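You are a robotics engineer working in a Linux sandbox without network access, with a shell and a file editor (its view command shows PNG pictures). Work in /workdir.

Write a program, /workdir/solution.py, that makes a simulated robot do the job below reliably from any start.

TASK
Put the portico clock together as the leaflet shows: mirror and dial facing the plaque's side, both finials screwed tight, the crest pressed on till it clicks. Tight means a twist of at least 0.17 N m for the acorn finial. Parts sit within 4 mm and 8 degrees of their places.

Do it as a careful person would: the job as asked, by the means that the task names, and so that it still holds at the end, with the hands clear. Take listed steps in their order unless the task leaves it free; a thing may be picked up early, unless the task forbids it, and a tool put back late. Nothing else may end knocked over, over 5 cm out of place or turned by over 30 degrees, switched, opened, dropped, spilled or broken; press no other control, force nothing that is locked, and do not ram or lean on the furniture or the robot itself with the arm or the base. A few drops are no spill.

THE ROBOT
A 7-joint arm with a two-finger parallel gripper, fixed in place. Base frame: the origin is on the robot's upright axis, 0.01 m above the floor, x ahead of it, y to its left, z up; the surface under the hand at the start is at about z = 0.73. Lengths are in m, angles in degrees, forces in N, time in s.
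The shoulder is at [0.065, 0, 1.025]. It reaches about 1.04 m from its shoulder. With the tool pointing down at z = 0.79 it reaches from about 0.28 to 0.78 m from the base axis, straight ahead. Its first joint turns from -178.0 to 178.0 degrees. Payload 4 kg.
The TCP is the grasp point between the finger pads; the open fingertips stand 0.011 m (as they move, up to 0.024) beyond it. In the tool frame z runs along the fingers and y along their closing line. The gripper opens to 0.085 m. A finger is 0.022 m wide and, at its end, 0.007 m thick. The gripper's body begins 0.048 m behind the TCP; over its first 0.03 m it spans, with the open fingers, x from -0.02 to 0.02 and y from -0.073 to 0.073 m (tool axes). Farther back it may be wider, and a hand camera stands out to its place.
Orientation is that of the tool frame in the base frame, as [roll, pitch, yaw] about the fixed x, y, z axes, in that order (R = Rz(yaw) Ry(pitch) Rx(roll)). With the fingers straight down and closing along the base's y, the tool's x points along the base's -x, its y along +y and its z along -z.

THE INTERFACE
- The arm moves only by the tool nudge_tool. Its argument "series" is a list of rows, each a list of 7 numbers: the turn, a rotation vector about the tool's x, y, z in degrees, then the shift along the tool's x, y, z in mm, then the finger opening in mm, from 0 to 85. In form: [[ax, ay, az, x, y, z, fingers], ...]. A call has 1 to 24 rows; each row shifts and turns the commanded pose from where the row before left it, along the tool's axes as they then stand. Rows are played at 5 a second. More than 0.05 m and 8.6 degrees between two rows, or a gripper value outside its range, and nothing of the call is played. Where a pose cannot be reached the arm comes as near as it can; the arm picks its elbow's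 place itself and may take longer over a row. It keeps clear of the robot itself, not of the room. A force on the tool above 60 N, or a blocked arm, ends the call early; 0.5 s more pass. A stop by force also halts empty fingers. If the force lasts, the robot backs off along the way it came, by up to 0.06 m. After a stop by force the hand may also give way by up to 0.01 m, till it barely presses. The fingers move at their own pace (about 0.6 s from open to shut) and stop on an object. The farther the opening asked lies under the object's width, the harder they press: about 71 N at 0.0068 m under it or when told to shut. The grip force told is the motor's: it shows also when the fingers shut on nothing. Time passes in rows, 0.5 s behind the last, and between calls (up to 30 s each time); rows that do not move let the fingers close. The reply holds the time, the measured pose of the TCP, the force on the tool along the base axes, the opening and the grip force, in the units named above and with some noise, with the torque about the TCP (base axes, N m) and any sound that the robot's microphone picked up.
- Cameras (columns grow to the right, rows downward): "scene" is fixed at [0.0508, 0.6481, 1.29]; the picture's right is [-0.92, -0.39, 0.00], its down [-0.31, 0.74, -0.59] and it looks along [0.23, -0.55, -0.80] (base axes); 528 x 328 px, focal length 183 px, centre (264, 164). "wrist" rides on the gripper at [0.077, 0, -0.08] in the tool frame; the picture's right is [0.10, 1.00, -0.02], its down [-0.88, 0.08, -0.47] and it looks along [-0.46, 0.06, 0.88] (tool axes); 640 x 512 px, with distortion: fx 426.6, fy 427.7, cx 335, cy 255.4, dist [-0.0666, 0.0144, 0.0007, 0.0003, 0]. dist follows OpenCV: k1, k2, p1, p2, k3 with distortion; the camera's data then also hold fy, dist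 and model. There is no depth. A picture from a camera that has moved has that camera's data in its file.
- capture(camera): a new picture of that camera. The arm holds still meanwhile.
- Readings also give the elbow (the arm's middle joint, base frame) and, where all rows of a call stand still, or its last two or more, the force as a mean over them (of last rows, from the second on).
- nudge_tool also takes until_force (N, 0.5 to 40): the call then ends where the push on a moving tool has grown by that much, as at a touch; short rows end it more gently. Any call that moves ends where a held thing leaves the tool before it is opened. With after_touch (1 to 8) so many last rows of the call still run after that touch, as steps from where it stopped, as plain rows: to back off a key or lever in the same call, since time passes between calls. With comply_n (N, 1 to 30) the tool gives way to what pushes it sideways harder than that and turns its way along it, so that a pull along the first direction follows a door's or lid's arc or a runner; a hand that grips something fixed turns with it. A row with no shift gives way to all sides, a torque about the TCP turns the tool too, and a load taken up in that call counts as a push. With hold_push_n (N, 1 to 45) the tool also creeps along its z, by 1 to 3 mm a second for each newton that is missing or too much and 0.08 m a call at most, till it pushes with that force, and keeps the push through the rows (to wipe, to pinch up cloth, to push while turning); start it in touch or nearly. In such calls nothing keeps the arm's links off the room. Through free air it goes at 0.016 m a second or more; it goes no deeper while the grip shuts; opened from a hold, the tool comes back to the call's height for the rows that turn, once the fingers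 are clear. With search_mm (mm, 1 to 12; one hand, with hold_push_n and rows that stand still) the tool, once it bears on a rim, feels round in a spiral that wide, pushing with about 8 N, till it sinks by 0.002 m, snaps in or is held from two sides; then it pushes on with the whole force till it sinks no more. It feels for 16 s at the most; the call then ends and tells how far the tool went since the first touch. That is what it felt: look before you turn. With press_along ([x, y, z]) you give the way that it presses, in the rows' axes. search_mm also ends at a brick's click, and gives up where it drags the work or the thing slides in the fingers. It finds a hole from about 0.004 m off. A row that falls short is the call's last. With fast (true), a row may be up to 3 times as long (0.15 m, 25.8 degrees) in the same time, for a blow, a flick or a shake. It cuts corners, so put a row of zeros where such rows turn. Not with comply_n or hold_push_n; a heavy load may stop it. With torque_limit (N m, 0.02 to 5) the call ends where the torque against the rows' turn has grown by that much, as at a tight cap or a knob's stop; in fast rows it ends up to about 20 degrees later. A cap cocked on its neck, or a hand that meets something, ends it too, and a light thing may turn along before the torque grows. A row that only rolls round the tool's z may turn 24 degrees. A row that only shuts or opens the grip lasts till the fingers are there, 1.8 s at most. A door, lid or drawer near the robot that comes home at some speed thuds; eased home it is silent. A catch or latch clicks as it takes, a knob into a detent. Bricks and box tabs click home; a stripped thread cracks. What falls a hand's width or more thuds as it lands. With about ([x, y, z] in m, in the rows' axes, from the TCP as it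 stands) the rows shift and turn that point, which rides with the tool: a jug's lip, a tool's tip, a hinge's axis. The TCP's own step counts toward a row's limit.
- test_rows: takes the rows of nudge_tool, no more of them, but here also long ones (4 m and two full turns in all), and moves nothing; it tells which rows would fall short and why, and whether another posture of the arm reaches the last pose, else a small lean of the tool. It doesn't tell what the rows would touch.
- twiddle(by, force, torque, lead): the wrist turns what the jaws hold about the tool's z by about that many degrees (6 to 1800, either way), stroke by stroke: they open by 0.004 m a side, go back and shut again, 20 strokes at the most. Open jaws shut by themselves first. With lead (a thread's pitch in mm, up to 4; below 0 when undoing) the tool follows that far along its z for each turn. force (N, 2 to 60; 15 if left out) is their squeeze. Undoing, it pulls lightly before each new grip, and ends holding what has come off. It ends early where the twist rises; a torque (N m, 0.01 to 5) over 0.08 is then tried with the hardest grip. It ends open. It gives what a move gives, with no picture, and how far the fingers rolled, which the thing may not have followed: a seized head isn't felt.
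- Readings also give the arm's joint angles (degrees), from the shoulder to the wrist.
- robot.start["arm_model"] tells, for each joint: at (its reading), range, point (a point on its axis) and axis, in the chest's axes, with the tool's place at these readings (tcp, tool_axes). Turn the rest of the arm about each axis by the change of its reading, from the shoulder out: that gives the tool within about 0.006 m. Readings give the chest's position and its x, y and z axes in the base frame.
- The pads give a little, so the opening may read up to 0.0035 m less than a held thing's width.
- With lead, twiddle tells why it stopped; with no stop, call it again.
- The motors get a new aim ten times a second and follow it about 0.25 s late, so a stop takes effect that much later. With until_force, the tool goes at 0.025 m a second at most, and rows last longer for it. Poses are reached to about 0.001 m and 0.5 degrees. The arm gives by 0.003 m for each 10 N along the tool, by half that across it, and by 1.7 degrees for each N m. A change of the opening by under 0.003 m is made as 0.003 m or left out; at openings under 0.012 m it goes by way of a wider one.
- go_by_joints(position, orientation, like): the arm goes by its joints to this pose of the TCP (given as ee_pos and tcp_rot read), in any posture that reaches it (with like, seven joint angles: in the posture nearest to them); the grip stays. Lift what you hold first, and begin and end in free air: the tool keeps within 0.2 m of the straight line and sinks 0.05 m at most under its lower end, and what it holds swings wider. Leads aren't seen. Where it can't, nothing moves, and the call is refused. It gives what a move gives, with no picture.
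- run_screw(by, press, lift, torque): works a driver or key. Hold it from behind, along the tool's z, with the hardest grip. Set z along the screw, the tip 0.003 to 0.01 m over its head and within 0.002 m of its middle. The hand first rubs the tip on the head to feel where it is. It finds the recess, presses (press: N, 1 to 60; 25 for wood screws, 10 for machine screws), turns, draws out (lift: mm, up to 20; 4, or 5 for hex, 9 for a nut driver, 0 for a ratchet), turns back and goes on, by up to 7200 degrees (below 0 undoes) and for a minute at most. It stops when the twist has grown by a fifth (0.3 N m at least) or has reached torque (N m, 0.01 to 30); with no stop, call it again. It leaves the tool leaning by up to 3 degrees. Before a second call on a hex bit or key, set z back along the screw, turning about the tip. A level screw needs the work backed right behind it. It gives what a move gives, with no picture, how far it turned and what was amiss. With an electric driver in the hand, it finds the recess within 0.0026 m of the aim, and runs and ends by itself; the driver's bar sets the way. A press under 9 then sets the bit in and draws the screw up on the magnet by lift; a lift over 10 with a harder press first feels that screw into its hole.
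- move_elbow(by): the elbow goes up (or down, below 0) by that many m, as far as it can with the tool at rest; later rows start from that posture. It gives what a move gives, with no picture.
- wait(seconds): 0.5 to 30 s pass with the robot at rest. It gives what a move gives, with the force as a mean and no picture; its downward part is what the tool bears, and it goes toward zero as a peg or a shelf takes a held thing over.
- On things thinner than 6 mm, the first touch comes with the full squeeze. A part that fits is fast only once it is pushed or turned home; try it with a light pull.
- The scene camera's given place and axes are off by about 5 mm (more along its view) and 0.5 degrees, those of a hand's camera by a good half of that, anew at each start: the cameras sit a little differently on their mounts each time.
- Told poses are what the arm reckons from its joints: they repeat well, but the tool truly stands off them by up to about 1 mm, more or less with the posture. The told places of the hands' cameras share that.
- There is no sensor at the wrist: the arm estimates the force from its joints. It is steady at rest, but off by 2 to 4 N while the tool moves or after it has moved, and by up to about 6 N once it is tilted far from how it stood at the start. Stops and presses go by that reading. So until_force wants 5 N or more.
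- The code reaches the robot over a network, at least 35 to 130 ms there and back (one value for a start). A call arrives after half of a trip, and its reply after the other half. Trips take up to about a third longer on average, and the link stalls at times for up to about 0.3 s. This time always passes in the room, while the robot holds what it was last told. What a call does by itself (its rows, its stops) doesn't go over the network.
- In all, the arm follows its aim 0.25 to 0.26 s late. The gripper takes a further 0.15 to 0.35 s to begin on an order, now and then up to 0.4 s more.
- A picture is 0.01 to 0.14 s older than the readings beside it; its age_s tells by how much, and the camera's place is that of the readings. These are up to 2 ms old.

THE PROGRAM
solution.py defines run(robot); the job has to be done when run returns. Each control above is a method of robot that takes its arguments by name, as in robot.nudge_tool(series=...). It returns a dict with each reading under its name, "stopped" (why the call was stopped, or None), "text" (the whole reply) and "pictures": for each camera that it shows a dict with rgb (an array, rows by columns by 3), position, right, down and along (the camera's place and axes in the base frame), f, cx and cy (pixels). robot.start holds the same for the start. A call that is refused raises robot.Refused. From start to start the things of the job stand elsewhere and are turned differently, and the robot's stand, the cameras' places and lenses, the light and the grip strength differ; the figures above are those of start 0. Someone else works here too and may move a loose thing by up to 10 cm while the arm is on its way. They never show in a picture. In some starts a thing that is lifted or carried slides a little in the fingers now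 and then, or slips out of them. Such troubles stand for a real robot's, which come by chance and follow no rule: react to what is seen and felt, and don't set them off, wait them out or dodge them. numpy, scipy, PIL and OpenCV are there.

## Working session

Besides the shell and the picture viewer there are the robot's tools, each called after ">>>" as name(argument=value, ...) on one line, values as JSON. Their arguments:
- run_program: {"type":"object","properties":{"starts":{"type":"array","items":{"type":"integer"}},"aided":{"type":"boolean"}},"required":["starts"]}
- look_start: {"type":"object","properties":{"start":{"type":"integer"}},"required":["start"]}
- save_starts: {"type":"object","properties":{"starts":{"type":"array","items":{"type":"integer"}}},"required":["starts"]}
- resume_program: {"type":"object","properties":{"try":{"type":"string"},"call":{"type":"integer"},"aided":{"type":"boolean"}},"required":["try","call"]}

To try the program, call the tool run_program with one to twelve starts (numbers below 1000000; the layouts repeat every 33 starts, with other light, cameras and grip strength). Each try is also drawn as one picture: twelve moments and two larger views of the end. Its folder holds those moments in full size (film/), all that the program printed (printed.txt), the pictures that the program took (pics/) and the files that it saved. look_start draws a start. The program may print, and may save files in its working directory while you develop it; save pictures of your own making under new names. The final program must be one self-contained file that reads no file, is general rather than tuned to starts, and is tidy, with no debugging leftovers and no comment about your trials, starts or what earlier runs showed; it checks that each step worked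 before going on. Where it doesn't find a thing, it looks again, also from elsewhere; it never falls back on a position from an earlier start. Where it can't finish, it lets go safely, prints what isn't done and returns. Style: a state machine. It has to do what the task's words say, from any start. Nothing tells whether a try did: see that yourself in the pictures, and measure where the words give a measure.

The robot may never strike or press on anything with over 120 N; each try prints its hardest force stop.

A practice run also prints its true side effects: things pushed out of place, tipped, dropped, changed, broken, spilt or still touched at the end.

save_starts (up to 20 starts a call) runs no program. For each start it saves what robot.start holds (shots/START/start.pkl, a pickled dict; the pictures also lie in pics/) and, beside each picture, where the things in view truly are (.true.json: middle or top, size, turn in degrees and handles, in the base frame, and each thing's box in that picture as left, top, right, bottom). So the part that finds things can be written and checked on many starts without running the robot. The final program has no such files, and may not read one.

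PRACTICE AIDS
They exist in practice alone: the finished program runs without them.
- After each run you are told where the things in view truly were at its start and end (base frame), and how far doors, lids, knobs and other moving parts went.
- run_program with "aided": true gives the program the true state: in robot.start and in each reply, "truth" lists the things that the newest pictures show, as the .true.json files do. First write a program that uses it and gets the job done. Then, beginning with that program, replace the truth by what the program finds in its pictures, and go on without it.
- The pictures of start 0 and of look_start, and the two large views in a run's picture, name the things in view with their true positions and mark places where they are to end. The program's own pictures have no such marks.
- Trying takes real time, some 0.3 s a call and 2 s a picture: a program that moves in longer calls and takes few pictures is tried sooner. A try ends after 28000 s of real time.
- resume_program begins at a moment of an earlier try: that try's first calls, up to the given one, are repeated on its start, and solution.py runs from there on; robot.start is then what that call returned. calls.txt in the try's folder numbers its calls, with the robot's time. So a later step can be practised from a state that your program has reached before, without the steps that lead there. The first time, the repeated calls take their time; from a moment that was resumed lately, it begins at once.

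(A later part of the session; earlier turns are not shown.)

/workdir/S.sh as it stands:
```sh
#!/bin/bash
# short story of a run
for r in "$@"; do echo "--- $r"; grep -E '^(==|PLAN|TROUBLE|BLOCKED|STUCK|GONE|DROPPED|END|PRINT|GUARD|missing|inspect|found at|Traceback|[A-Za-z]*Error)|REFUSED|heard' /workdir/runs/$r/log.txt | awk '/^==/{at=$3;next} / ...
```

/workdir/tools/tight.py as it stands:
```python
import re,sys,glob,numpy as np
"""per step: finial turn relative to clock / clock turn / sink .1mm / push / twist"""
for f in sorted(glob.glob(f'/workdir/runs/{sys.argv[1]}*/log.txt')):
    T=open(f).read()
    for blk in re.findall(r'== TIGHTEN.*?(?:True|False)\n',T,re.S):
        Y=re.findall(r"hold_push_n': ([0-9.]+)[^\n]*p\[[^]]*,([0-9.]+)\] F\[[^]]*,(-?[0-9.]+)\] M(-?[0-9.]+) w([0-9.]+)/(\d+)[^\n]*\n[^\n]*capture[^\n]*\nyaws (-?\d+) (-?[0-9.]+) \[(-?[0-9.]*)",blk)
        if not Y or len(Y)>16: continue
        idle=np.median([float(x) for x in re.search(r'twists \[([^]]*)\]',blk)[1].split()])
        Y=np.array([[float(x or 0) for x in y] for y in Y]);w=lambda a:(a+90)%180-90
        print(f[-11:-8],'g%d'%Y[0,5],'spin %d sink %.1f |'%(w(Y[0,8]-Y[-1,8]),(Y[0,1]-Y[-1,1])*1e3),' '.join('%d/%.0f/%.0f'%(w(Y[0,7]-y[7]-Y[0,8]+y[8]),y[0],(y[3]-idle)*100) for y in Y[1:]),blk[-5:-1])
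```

```bash
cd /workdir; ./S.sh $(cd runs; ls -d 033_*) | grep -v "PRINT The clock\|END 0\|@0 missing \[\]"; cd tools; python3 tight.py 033
```

```text
--- 033_start168
 urn [#68 thud ]
  @66 TROUBLE CARRY the part slipped out of the fingers
 urn mirror S5.5 S5.3 S4.6 S4.2 I0.65 base column R@189 capital bridge S12.2 finial<finial,102,> [#324 thud ]
  @323 TROUBLE CARRY the part slipped out of the fingers
 R@325 finial<finial,102,> R@343 finial R@361 B I0.67 finial<finial,102,> finial B I0.61 drum crest [#673 snap] I0.51
--- 033_start176
 urn mirror base column capital bridge finial<finial,102,> finial B I0.62 finial<finial,102,> finial B I0.58 drum crest<crest,80,> crest [#489 snap]
--- 033_start184
 urn<plinth,0,> urn mirror
  @131 TROUBLE INSERT the mirror didnt come to its seat
  @140 TROUBLE INSERT the mirror didnt come to its seat
  @157 TROUBLE INSERT the mirror didnt come to its seat
  @166 TROUBLE INSERT the mirror didnt come to its seat
 mirror
  @205 TROUBLE INSERT the mirror didnt come to its seat
  @214 TROUBLE INSERT the mirror didnt come to its seat
  @231 TROUBLE INSERT the mirror didnt come to its seat
  @240 TROUBLE INSERT the mirror didnt come to its seat
 mirror base B F column capital bridge finial<finial,102,> finial B finial<finial,102,> finial B drum I0.59 crest<crest,83,> crest [#687 snap ]
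--- 033_start185
 R@0
 urn mirror base base<base,0,> base column capital
  @222 TROUBLE PICK the capital isnt where it was seen
 capital bridge finial<finial,102,> R@320 finial R@329 B finial<finial,102,> finial B drum I0.56 crest [#533 thud ]
  @531 TROUBLE CARRY the part slipped out of the fingers
 crest<None> R@543
  @543 missing [] holders 3
 crest<crest,83,> crest
  @621 TROUBLE CARRY the clock isnt where it stood
 B F [#637 snap] I0.57
--- 033_start186
 urn<plinth,0,> urn
  @82 TROUBLE CARRY the part slipped out of the fingers
 R@84 urn<mirror,0,> urn<column,0,>
  @132 TROUBLE CARRY the part slipped out of the fingers
 urn mirror R@173 mirror<None>
  @184 missing [] holders 2
 mirror<None>
  @227 missing [] holders 2
 mirror<None>
  @272 missing [] holders 2
 mirror<None>
  @318 missing [] holders 2
 mirror<None>
  @363 PRINT Not done: mirror, base, base, column, column, capital, capital, bridge, finial, finial, drum, crest
  @363 END 12 left; calls 365 sim 834.1 real 1588 cpu 395 rss 394
--- 033_start187
 urn<plinth,0,> urn mirror I0.69 base column capital bridge R@341 finial<finial,102,> finial B finial<finial,102,> finial B drum
  @520 TROUBLE PICK the fingers didnt close on the drum as planned
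 drum crest<crest,83,> crest [#597 snap] I0.57
--- 033_start188
 urn mirror base
  @105 TROUBLE PICK the base isnt where it was seen
 base I0.67 column capital
  @229 TROUBLE LIFT the part slipped out of the fingers
 capital [#254 thud ]
  @253 TROUBLE CARRY the part slipped out of the fingers
 capital bridge
  @325 TROUBLE LIFT the part slipped out of the fingers
 bridge S6.6 S6.6 finial<finial,102,> finial B finial<finial,102,> finial B drum [#579 thud,]
  @578 TROUBLE CARRY the part slipped out of the fingers
 drum<None>
  @587 missing [] holders 3
 drum crest I0.59
  @692 TROUBLE CHECK the crest isnt fast yet
 crest I0.53
  @713 TROUBLE CHECK the crest isnt fast yet
 crest I0.56
  @733 TROUBLE CHECK the crest isnt fast yet
 crest I0.55
  @754 TROUBLE CHECK the crest isnt fast yet
 crest I0.6
  @775 TROUBLE CHECK the crest isnt fast yet
  @783 missing [] holders 3
 crest I0.55
  @844 TROUBLE CHECK the crest isnt fast yet
 crest I0.51
  @864 TROUBLE CHECK the crest isnt fast yet
 crest I0.5
  @884 TROUBLE CHECK the crest isnt fast yet
 crest I0.56
  @905 TROUBLE CHECK the crest isnt fast yet
 crest I0.56
  @925 TROUBLE CHECK the crest isnt fast yet
  @932 missing [] holders 3
 crest I0.5
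  @994 TROUBLE CHECK the crest isnt fast yet
 crest I0.58
  @1014 TROUBLE CHECK the crest isnt fast yet
 crest I0.54
--- 033_start189
 urn<plinth,0,> urn mirror I0.7 base column capital bridge finial<finial,102,> finial B finial<finial,102,> finial B drum crest [#542 snap]
--- 033_start190
 urn mirror base column capital bridge finial<finial,102,> finial
  @291 TROUBLE CARRY the part slipped out of the fingers
 finial<finial,102,> finial B finial<finial,102,> finial B drum<drum,90,>
  @469 TROUBLE PICK the fingers met something on their way to the drum
 drum<drum,90,>
  @482 TROUBLE PICK the fingers met something on their way to the drum
 drum<drum,90,> drum R@515 R@539
  @539 TROUBLE CARRY the part has moved in the fingers
  @548 TROUBLE CARRY the part has moved in the fingers
  @560 TROUBLE CARRY the part has moved in the fingers
  @564 TROUBLE CARRY the part has moved in the fingers
 R@568 drum R@603 B F crest [#640 snap]
--- 033_start191
 urn mirror base R@127
  @127 TROUBLE PICK the base isnt where it was seen
 base column capital bridge finial<finial,102,> R@324 finial R@334 B finial<None> finial<finial,102,> finial B drum crest<crest,83,> crest [#512 snap ]
168 g31 spin 6 sink 3.6 | 4/8/10 8/9/-1 9/10/-3 9/12/-4 9/8/8 9/6/7 9/4/15 11/5/12 13/5/11 15/6/17 17/7/13 20/8/21 20/9/25 21/7/23 20/8/14 alse
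168 g30 spin 10 sink 4.2 | 0/8/-10 2/5/7 6/6/10 7/7/6 8/8/12 7/9/20 9/11/24 9/12/14 9/9/-3 9/6/9 9/7/-4 9/8/9 9/9/-11 9/6/8 alse
168 g31 spin 8 sink 2.4 | 0/8/23 0/5/25 0/6/8 0/7/12 0/5/22 0/6/28 0/7/33 0/8/29 0/9/34 True
168 g30 spin 6 sink 3.1 | 5/8/11 9/9/28 12/10/23 15/7/26 16/8/32 16/10/29 16/7/18 16/8/17 16/5/7 16/4/17 17/5/25 18/5/34 19/6/31 True
176 g87 spin 10 sink 0.0 | 4/22/15 7/25/27 9/29/39 10/33/29 12/38/42 True
176 g87 spin 18 sink 0.9 | 4/22/8 8/25/15 11/28/17 15/33/6 19/23/12 22/26/26 23/30/36 24/35/29 24/40/2 25/40/30 26/40/31 True
184 g90 spin 0 sink 0.4 | 4/22/16 9/26/15 13/30/31 17/34/31 21/39/46 True
184 g90 spin 0 sink 0.4 | 5/22/7 9/26/16 14/30/21 18/34/34 22/39/48 True
185 g80 spin 1 sink 0.2 | 4/20/13 8/23/24 12/26/29 15/30/42 20/35/39 True
185 g80 spin 0 sink 1.0 | 5/20/2 9/23/0 13/26/18 17/30/26 21/35/46 22/40/22 22/28/44 True
187 g62 spin 0 sink 2.1 | 4/16/11 8/18/21 13/20/36 16/24/32 17/27/42 True
187 g62 spin 0 sink 1.8 | 4/16/11 8/18/8 11/21/14 15/14/16 18/17/19 21/12/35 22/13/29 22/9/34 True
188 g45 spin 1 sink 1.1 | 4/11/12 8/13/12 11/15/23 15/10/27 19/12/33 22/14/34 23/16/35 True
188 g44 spin 1 sink 2.5 | 0/11/9 0/13/2 3/9/15 7/10/9 11/12/12 13/14/16 16/16/28 18/18/27 21/13/45 True
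189 g56 spin 0 sink 0.3 | 4/14/13 9/16/31 13/18/29 17/21/39 True
189 g56 spin 0 sink 0.4 | 4/14/22 8/16/16 13/18/43 16/21/48 True
190 g40 spin 0 sink 1.0 | 5/10/35 9/11/22 13/13/30 15/15/21 15/17/27 16/12/45 True
190 g40 spin 0 sink 0.8 | 3/10/17 6/11/41 7/13/17 9/9/51 True
191 g66 spin 2 sink -0.1 | 4/16/12 9/19/11 12/22/27 16/25/28 20/29/38 24/33/48 True
191 g66 spin -1 sink 0.7 | 4/16/-4 9/19/-16 13/22/20 17/25/-2 21/29/48 25/33/52 True
```

```bash
cd /workdir; ls; ls dev tools; wc -l dev/m*.py
```

```text
23:10 applied: hand model, router margins, shunned visits, SCREW/TIGHTEN, resync. mem.log = memory monitor (nohup)
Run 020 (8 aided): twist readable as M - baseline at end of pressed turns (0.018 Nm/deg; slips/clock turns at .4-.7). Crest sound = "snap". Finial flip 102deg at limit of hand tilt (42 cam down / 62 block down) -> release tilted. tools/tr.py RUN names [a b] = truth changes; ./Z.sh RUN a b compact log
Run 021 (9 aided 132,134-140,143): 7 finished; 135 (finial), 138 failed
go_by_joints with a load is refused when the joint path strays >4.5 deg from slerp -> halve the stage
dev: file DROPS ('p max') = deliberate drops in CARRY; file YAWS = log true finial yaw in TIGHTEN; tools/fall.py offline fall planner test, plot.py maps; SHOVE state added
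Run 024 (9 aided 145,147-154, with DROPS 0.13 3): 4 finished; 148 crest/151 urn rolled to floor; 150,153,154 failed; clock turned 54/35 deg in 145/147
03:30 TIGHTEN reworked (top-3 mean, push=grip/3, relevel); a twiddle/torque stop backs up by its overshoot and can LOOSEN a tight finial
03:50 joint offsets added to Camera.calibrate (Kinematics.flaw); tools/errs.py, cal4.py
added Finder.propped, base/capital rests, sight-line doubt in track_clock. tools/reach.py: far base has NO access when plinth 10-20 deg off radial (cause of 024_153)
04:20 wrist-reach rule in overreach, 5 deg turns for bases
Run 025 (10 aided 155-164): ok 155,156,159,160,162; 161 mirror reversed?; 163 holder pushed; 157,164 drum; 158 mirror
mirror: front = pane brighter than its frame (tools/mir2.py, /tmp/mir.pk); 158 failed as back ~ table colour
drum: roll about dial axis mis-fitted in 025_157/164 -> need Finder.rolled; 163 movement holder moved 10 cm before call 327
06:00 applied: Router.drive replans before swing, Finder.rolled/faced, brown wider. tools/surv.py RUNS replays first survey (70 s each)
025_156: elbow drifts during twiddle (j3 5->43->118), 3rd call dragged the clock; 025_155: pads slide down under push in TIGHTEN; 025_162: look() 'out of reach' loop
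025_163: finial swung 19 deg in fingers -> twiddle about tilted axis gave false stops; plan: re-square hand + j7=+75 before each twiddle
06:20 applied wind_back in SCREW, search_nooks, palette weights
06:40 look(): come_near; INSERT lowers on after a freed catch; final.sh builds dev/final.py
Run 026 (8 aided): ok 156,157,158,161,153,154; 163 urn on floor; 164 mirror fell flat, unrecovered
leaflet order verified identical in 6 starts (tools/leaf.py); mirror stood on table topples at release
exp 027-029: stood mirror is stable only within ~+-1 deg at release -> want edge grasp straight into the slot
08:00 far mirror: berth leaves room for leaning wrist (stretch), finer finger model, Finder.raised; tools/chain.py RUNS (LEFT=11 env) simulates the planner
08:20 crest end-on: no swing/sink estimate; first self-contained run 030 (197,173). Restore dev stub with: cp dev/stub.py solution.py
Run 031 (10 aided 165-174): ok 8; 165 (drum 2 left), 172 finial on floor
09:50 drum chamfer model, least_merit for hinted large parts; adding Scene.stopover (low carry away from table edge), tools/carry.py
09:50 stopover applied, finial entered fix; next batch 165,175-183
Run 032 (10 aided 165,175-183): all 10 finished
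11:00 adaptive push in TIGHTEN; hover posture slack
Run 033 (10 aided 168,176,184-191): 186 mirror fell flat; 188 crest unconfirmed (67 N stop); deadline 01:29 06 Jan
L.sh
R.sh
S.sh
YAWS
Z.sh
build.sh
dev
exp.py
final.sh
limit.txt
mem.log
pics
resume.txt
runs
shots
solution.py
start0
tools
view
dev:
__pycache__
ba_test.py
devlog.py
devrun.py
final.py
final_030.py
final_032.py
m00_head.py
m10_kin.py
m12_arm.py
m20_shapes.py
m22_parts.py
m30_camera.py
m32_colour.py
m34_fit.py
m36_find.py
m50_route.py
m52_grasp.py
m60_scene.py
m62_hand.py
m64_errands.py
m70_machine.py
sol.py
stub.py
x0.py

tools:
cal.py
cal2.py
cal3.py
cal4.py
carry.py
carry2.py
ch.py
chain.py
closeups_solution.py
colours.py
cover.py
cover2.py
d.py
dbg_fin.py
dbg_find.py
dbg_plan.py
dbg_route.py
dimfit.py
dims.json
dr.py
dr2.py
e1.py
ed.py
errs.py
fall.py
feas.py
find_test.py
gt.py
hand.py
lay.py
leaf.py
loc.py
log.txt
mapview.py
mir.py
mir2.py
mir3.py
mir4.py
mont.py
off.py
p1.py
p2.py
p3.py
p4.py
p5.py
pal.py
params.py
pickstat.py
pics.py
plan_test.py
plot.py
reach.py
reach2.py
reach3.py
scene_view.py
shares.py
slips.py
slips2.py
slipstat.py
st.py
surv.py
t1.py
t2.py
t3.py
t4.py
t5.py
t6.py
t7.py
tab.py
tight.py
tr.py
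truth.py
    97 dev/m00_head.py
    73 dev/m10_kin.py
   104 dev/m12_arm.py
   210 dev/m20_shapes.py
   173 dev/m22_parts.py
   140 dev/m30_camera.py
    76 dev/m32_colour.py
    91 dev/m34_fit.py
   309 dev/m36_find.py
   212 dev/m50_route.py
   214 dev/m52_grasp.py
   349 dev/m60_scene.py
    46 dev/m62_hand.py
   260 dev/m64_errands.py
   400 dev/m70_machine.py
  2754 total
```

```bash
cd /workdir; cat dev/m70*.py
```

```text
# ------------------------------------------------------------------------------------------------
# The state machine
# ------------------------------------------------------------------------------------------------
SQUEEZE = 12 * MM
THREAD_LEAD, STROKE = 1.25, 160  # mm for each turn of a finial, and degrees for each stroke of the wrist
SEATING_TORQUE = 0.07
STEADYING_PUSH = (4, 40)  # the range of the force that keeps the clock from turning along with a finial
TIGHT, TIGHTENING = 0.25, 0.32  # N m: the least twist to accept, and the twist to go for
PRESS_FORCES = (25, 35, 45)
MAX_SURVEYS, MAX_ROUNDS, MAX_TROUBLES, MAX_RUNS = 4, 30, 12, 6  # for one step of the leaflet


class State(enum.Enum):
    SURVEY = enum.auto()
    CHOOSE = enum.auto()
    PICK = enum.auto()
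    SLIDE = enum.auto()
    SHOVE = enum.auto()
    FIND_CLOCK = enum.auto()
    LIFT = enum.auto()
    CARRY = enum.auto()
    SET_DOWN = enum.auto()
    INSERT = enum.auto()
    SCREW = enum.auto()
    TIGHTEN = enum.auto()
    PRESS = enum.auto()
    RELEASE = enum.auto()
    CHECK = enum.auto()
    RECOVER = enum.auto()
    LET_GO = enum.auto()
    FINISH = enum.auto()
    DONE = enum.auto()


FASTENINGS = {"finial": State.SCREW, "crest": State.PRESS}


class Assembly:
    """Each state has a method of its name, which returns the next state or raises Trouble."""

    def __init__(self, robot):
        self.todo = [step for group in LEAFLET for step in group]
        self.arm = Arm(robot)
        self.scene = Scene(self.arm, [step.kind for step in self.todo])
        self.errands = Errands(self.scene)
        self.transfer = None  # the one under way
        self.seat = None  # its target, relative to the clock
        self.bottomed = self.engaged = self.fastened = False  # what was felt at that seat
        self.located = []  # the parts seen from close by since the hand last touched anything
        self.surveys = self.rounds = self.troubles = self.retries = self.runs = 0

    def advance(self, state):
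        try:
            return getattr(self, state.name.lower())()
        except Trouble as trouble:
            print(f"{state.name}: {trouble}")
            log("TROUBLE", state.name, trouble)  #DEV
            self.troubles += 1
            if isinstance(trouble, Obstruction) and state in (State.PICK, State.SHOVE, State.CARRY):
                self.errands.planner.shunned.append((self.transfer.place if self.scene.load else self.transfer.pick).pose)
            return State.RECOVER if self.troubles <= MAX_TROUBLES else State.FINISH

    @property
    def step(self):
        return self.transfer.step

    def goal(self, height):
        """The tool's pose that has the held part at a height over its target."""
        target = self.scene.clock.pose @ self.seat if self.step else self.transfer.target
        return shifted(target @ inv(self.scene.load.held.pose), height * UP)

    @property
    def height(self):
        return (self.arm.pose - self.goal(0))[2, 3]

    @property
    def aside(self):
        return norm(((self.arm.pose - self.goal(0)) @ self.scene.load.held.pose)[:2, 3])

    def steer(self, height, step, force):
        """Go to a height over the target, unless a touch comes first."""
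        return self.arm.follow([self.arm.corrected(self.goal(height))], step=step, until_force=force)

    def sink(self, height, step, force):
        """Go straight down to a height over the target, unless a touch comes first."""
        return self.height < height or self.arm.follow(
            [shifted(self.arm.aim, (height - self.height) * UP)], step=step, until_force=force)

    def lower(self):
        """Go down a little past the target, unless a touch comes first."""
        return self.sink(4 * MM, 5 * MM if self.transfer.depth > 30 * MM else 2 * MM, 10) and self.sink(-10 * MM, MM, 6)

    def withdraw(self, visit):
        self.arm.set_fingers(visit.opening)
        self.arm.follow([shifted(self.arm.aim, (visit.standoff - visit.pose)[:3, 3])], step=15 * MM)

    def survey(self):
        self.surveys += 1
        self.located = []
        if self.surveys > MAX_SURVEYS:
            return State.FINISH
        self.scene.survey()
        self.scene.search_nooks(self.todo[0].kind)
        log("missing", self.scene.missing, "holders", len(self.scene.things) - len(self.scene.parts))  #DEV
        return State.CHOOSE

    def choose(self):
        """Plan the next transfer; plan it again after a close look at the part that it takes."""
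        scene = self.scene
        self.rounds += 1
        if not self.todo or self.rounds > MAX_ROUNDS:
            return State.FINISH
        steps = [step for step in self.todo if step.kind == self.todo[0].kind]
        self.transfer = self.errands.next_transfer(steps)
        tr = self.transfer  #DEV
        log("PLAN", steps[0].kind, tr and (tr.thing.kind, bool(self.step), round(tr.thing.tilt), round(tr.grasp.width / MM), np.round([tr.cost, angle_between(tr.pick.pose[:3, 2], -UP), angle_between(tr.place.pose[:3, 2], -UP), tr.pick.cost, tr.place.cost], 1).tolist()))  #DEV
        if self.transfer and self.transfer.thing in (scene.clock, *self.located):
            return State.PICK
        wanted = [self.transfer.thing] if self.transfer else [
            part for part in scene.parts if part.kind == steps[0].kind and part not in self.located]
        if not wanted:
            self.transfer = self.errands.shove(steps[0].kind)
            return State.SHOVE if self.transfer else State.SURVEY
        self.located.append(scene.locate(wanted[0], 2 + min(self.troubles, 2)))
        compare(self.located[-1])  #DEV
        return State.CHOOSE

    def pick(self):
        scene, arm, transfer = self.scene, self.arm, self.transfer
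        visit, grasp, others = transfer.pick, transfer.grasp, scene.others(transfer.thing)
        self.located, self.retries, self.runs = [], 0, 0
        self.bottomed = self.engaged = self.fastened = False
        self.seat = inv(scene.clock.pose) @ transfer.target
        arm.opening = visit.opening
        scene.travel(visit.standoff, visit.posture)
        thing, support = refit(transfer.thing, scene.snap(), others, 2 * MM, 0.05)
        log("standoff", ((thing.middle - transfer.thing.middle) / MM).round(1), round(support, 2))  #DEV
        if support < 0.3 or norm(thing.middle - transfer.thing.middle) > 3 * MM:
            raise Trouble(f"the {thing.kind} isn't where it was seen")
        goal = thing.pose @ grasp.pose
        if arm.follow([blend(goal, visit.standoff, 0.15)], step=5 * MM, until_force=10):
            if not arm.follow([arm.corrected(goal)], step=2 * MM, until_force=8):
                arm.follow([goal], step=2 * MM, until_force=8)
        if gap(arm.pose, goal)[0] > 3 * MM:
            self.withdraw(visit)
            raise Obstruction(f"the fingers met something on their way to the {thing.kind}")
        arm.set_fingers(grasp.width - SQUEEZE)
        load = Load(thing, grasp, scene.snap(), others)
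        log("grip", round(grasp.width / MM, 1), round(arm.width / MM, 1), arm.reply["grasp_force"], show(inv(goal) @ arm.pose), round(load.support, 2))  #DEV
        compare(load.held.moved(arm.pose))  #DEV
        if not arm.holding or abs(arm.width - grasp.width + MM) > 3.5 * MM or load.support < 0.3:
            self.withdraw(visit)
            raise Trouble(f"the fingers didn't close on the {thing.kind} as planned")
        if transfer.thing is scene.clock:
            return State.SLIDE
        scene.remove(transfer.thing)
        scene.load = load
        if self.step and self.step.kind in FASTENINGS and self.aside < 3 * MM and self.height > -5 * MM:
            return FASTENINGS[self.step.kind]
        return State.LIFT

    def slide(self):
        arm, scene, start = self.arm, self.scene, self.arm.pose
        scene.clock_lost = True
        try:
            arm.move([self.transfer.target @ inv(scene.clock.pose) @ arm.aim], step=5 * MM, until_force=25)
        finally:
            moved = arm.pose @ inv(start) @ scene.clock.pose
            scene.clock = scene.clock.at(pose(rot(UP, bearing(moved[:3, 0])), (*moved[:2, 3], scene.table)))
            self.withdraw(self.transfer.place)
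        return State.FIND_CLOCK

    def shove(self):
        arm, scene, transfer = self.arm, self.scene, self.transfer
        self.located, arm.opening = [], transfer.pick.opening
        scene.travel(transfer.pick.standoff, transfer.pick.posture)
        pushed = arm.follow([transfer.pick.pose, transfer.place.pose], step=4 * MM, until_force=10)
        self.withdraw(transfer.pick)
        scene.clock_lost = transfer.thing is scene.clock
        if not pushed:
            raise Obstruction(f"the fingers met something while they pushed the {transfer.thing.kind}")
        if scene.clock_lost:
            scene.clock = scene.clock.at(transfer.target)
            return State.FIND_CLOCK
        scene.remove(transfer.thing)
        scene.things.insert(0, transfer.thing.at(transfer.target))
        return State.CHOOSE

    def find_clock(self):
        self.scene.find_clock(self.scene.look(self.scene.clock, 3, WIDE_LOOK))
        compare(self.scene.clock)  #DEV
        return State.CARRY if self.scene.load else State.CHOOSE

    def lift(self):
        """Raise the part till it is off any rod and out of any socket."""
        obstacles, part = self.scene.obstacles(), self.scene.load.held.moved(self.arm.pose)
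        rise = next((rise for rise in np.arange(0 if self.retries else LIFT, 0.17, 10 * MM)
                     if obstacles.load_room(part.cloud + (rise - 5 * MM) * UP) > 3 * MM), LIFT)
        self.arm.move([shifted(self.arm.aim, rise * UP)], step=5 * MM, until_force=20)
        return State.FIND_CLOCK if self.step and self.retries == 2 else State.CARRY

    def carry(self):
        """Bring the part over its target, and see there how it sits in the fingers and where the clock is."""
        scene, hover = self.scene, self.goal(self.transfer.depth + HOVER)
        posture = scene.router.continued(hover, self.transfer.place.posture, slack=4)
        may_roll = self.transfer.thing.kind in (*ROUND, "capital")
        stopover = may_roll and not self.retries and posture is not None and scene.stopover(hover, posture)
        if stopover:
            scene.travel(*stopover)
        scene.travel(hover, posture)
        view = scene.snap()
        compare(scene.load.held.moved(self.arm.pose))  #DEV
        if not self.arm.holding:
            raise Trouble("the part is no longer in the fingers")
        if not self.step:
            return State.SET_DOWN
        if scene.load.support < 0.25:
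            raise Trouble("the part has moved in the fingers")
        if not scene.track_clock([view]) and self.retries < 2:
            raise Trouble("the clock isn't where it stood")
        compare(scene.clock)  #DEV
        distance, angle = gap(self.goal(0), self.transfer.place.pose)
        if distance > 4 * MM or angle > 3:
            self.transfer = self.errands.adjusted(self.transfer, self.goal(0), inv(scene.load.held.pose))
        return State.INSERT

    def set_down(self):
        if self.steer(5 * MM, 2 * MM, 8):
            self.sink(-6 * MM, MM, 5)
        elif self.height > 10 * MM:
            self.arm.push_down(8, search_mm=4)
        log("seated at", round(self.height / MM, 1))  #DEV
        return State.RELEASE

    def insert(self):
        """Lower the part onto its rod or into its socket, feeling for the hole where it meets a rim."""
        kind, depth = self.step.kind, self.transfer.depth
        entered = all(self.steer(depth + height * MM, step * MM, force)
                      for height, step, force in ((8, 2, 8), (4, 2, 8), (-6, 1, 6))) and self.height < depth - 4 * MM
        log("entered" if entered else "BLOCKED at", round((self.height - depth) / MM, 1), "aside", round(self.aside / MM, 1))  #DEV
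        if kind == "finial" and not entered and self.height < depth + 3 * MM:
            return State.SCREW
        if self.height > depth - 3 * MM:
            self.arm.push_down(8, search_mm=4)
            log("found at", show(inv(self.goal(depth)) @ self.arm.pose))  #DEV
        if kind == "finial" or self.aside > 7.5 * MM or self.height > depth + 3 * MM:
            raise Trouble(f"the {kind} didn't find its rod or socket")
        free = self.lower()
        for feeling in ({}, {"search_mm": 2}) * 2:
            caught = self.height
            if caught > 2.5 * MM and kind not in FASTENINGS:
                log("STUCK at", round(self.height / MM, 1))  #DEV
                self.arm.push_down(12, rows=8, **feeling)
                free = 2.5 * MM < self.height < caught - 5 * MM and self.lower()
        log("seated at", round(self.height / MM, 1))  #DEV
        if free or self.height > depth - 3 * MM or (self.height > 20 * MM and self.retries < 2):
            raise Trouble(f"the {kind} didn't come to its seat")
        return FASTENINGS.get(kind, State.RELEASE)

    def screw(self):
        """Run the finial down its thread till it meets the bridge."""
        arm, load, fresh = self.arm, self.scene.load, not self.engaged
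        finial, self.engaged = load.held.moved(arm.pose), True
        if fresh and angle_between(arm.pose[:3, 2], -UP) < 4:
            arm.run_down(120, SEATING_TORQUE, THREAD_LEAD)
        while self.height > -5 * MM and self.runs < MAX_RUNS:
            self.runs += 1
            self.wind_back(finial)
            seated = arm.run_down(900, SEATING_TORQUE, THREAD_LEAD)
            log("screwed to", round(self.height / MM, 1), seated)  #DEV
            if seated:
                return State.TIGHTEN
            finial = load.held.moved(arm.pose)
        return State.RELEASE

    def wind_back(self, finial):
        """Set the open hand square on the finial's axis, with the wrist's strokes about its mid-range."""
        arm, transfer = self.arm, self.transfer
        rise = (inv(transfer.thing.pose) @ transfer.pick.pose)[2, 3]
        square = pose(turning(arm.pose[:3, 2], -UP) @ arm.pose[:3, :3], finial.pose[:3, 3] + rise * UP)
        arm.set_fingers(transfer.pick.opening)
        arm.move([square @ pose(rot(UP, share * (arm.joints[6] - STROKE / 2))) for share in (0, 0.5, 1)])
        self.scene.load.held = finial.moved(inv(square))

    def tighten(self):
        """Turn the seated finial on by small steps till the wrist feels the twist, pushing as hard as the pads hold."""
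        arm, twists, twist = self.arm, [], 0
        start = shifted(arm.aim, (1.5 * MM - self.height) * UP)
        arm.move([start @ pose(rot(UP, turn)) for turn in (-8, 0)])
        idle = [arm.moment]
        arm.set_fingers(self.transfer.grasp.width - SQUEEZE)
        idle.append(arm.moment)
        if not arm.holding:
            raise Trouble("the fingers didn't close on the finial")
        push = float(np.clip(arm.grip_force / 4, *STEADYING_PUSH))
        arm.push_down(push, rows=4)
        idle.append(arm.moment)
        yaws(self)  #DEV
        while twist < TIGHTENING and len(twists) < 15 and self.height > -2.5 * MM:
            level = self.height
            arm.move([arm.aim @ pose(rot(UP, turn)) for turn in (1.5, 3, 4.5)], hold_push_n=push)
            push = float(np.clip(push * (0.7 if self.height < level - 0.3 * MM else 1.15), *STEADYING_PUSH))
            twists.append(arm.moment - np.median(idle))
            twist = sum(sorted(twists)[-3:]) / 3
            yaws(self)  #DEV
        self.fastened = twist >= TIGHT
        log("twists", np.round(idle, 2), np.round(twists, 2), self.fastened)  #DEV
        arm.push_down(2, rows=6)
        return State.RELEASE if self.fastened else State.SCREW

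    def press(self):
        arm, self.engaged = self.arm, True
        for force in PRESS_FORCES:
            if not arm.clicked:
                arm.push_down(force, rows=15)
                log("pressed to", round(self.height / MM, 1), arm.clicked)  #DEV
        if not arm.clicked:
            self.sink(self.height - 4 * MM, MM / 2, 10)
        self.fastened = arm.clicked
        arm.push_down(2, rows=12)
        log("eased to", round(self.height / MM, 1), arm.clicked)  #DEV
        return State.RELEASE

    def release(self):
        scene = self.scene
        self.bottomed = abs(self.height) < 2.5 * MM and self.aside < 3 * MM
        scene.things.insert(0, scene.load.held.moved(self.goal(0)))
        scene.load = None
        self.withdraw(self.transfer.place)
        return State.CHECK if self.step else State.CHOOSE

    def check(self):
        """Count the step as done only if the part is seen in its seat."""
        scene, kind = self.scene, self.step.kind
        part = scene.things[0]
        if not (self.bottomed and scene.glimpse(part, self.seat)):
            part = scene.inspect(part, self.seat)
            self.located.append(part)
            if part is None or not sits(part, scene.clock.pose @ self.seat):
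                raise Trouble(f"the {kind} doesn't sit in its place")
        if kind in FASTENINGS and not self.fastened:
            self.located.append(part)
            raise Trouble(f"the {kind} isn't fast yet")
        compare(part.at(scene.clock.pose @ self.seat))  #DEV
        scene.things.remove(part)
        scene.clock = scene.clock.with_part(kind, self.seat)
        self.todo.remove(self.step)
        self.surveys = self.rounds = self.troubles = 0
        return State.CHOOSE

    def recover(self):
        """Go on after a trouble: try again, then put the part back, and at last let go of it."""
        scene, arm = self.scene, self.arm
        if not scene.load:
            scene.back_away()
            if scene.clock is None or self.troubles % 5 == 0:
                return State.SURVEY
            return State.FIND_CLOCK if scene.clock_lost else State.CHOOSE
        arm.set_fingers(arm.opening)
        self.retries += 1
        if self.engaged or (not arm.holding and self.step and self.aside < 6 * MM):
            return State.RELEASE
        if not arm.holding or self.retries > 6:
            return State.LET_GO
        if self.retries == 4:
            self.transfer = self.transfer.undone()
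        return State.LIFT

    def let_go(self):
        """Leave the part where it is or has fallen, and look for it."""
        scene = self.scene
        part = scene.load.held.moved(self.arm.pose)
        self.empty_hand()
        scene.missing.append(part.kind)
        scene.after_fall(part)
        return State.CHOOSE

    def empty_hand(self):
        arm = self.arm
        if arm.holding:
            arm.follow([shifted(arm.aim, (self.scene.table - arm.aim[2, 3]) * UP)], step=4 * MM, until_force=7)
            arm.set_fingers(arm.width + 10 * MM)
        self.scene.load = None
        self.scene.back_away()

    def finish(self):
        with contextlib.suppress(Trouble):
            self.empty_hand()
            self.scene.back_away()
        if self.todo:
            print("Not done:", ", ".join(step.kind for step in self.todo))
        else:
            print("The clock is put together.")
        return State.DONE


def run(robot):
    assembly, state = Assembly(robot), State.SURVEY
    while state is not State.DONE:
        state = assembly.advance(state)
```

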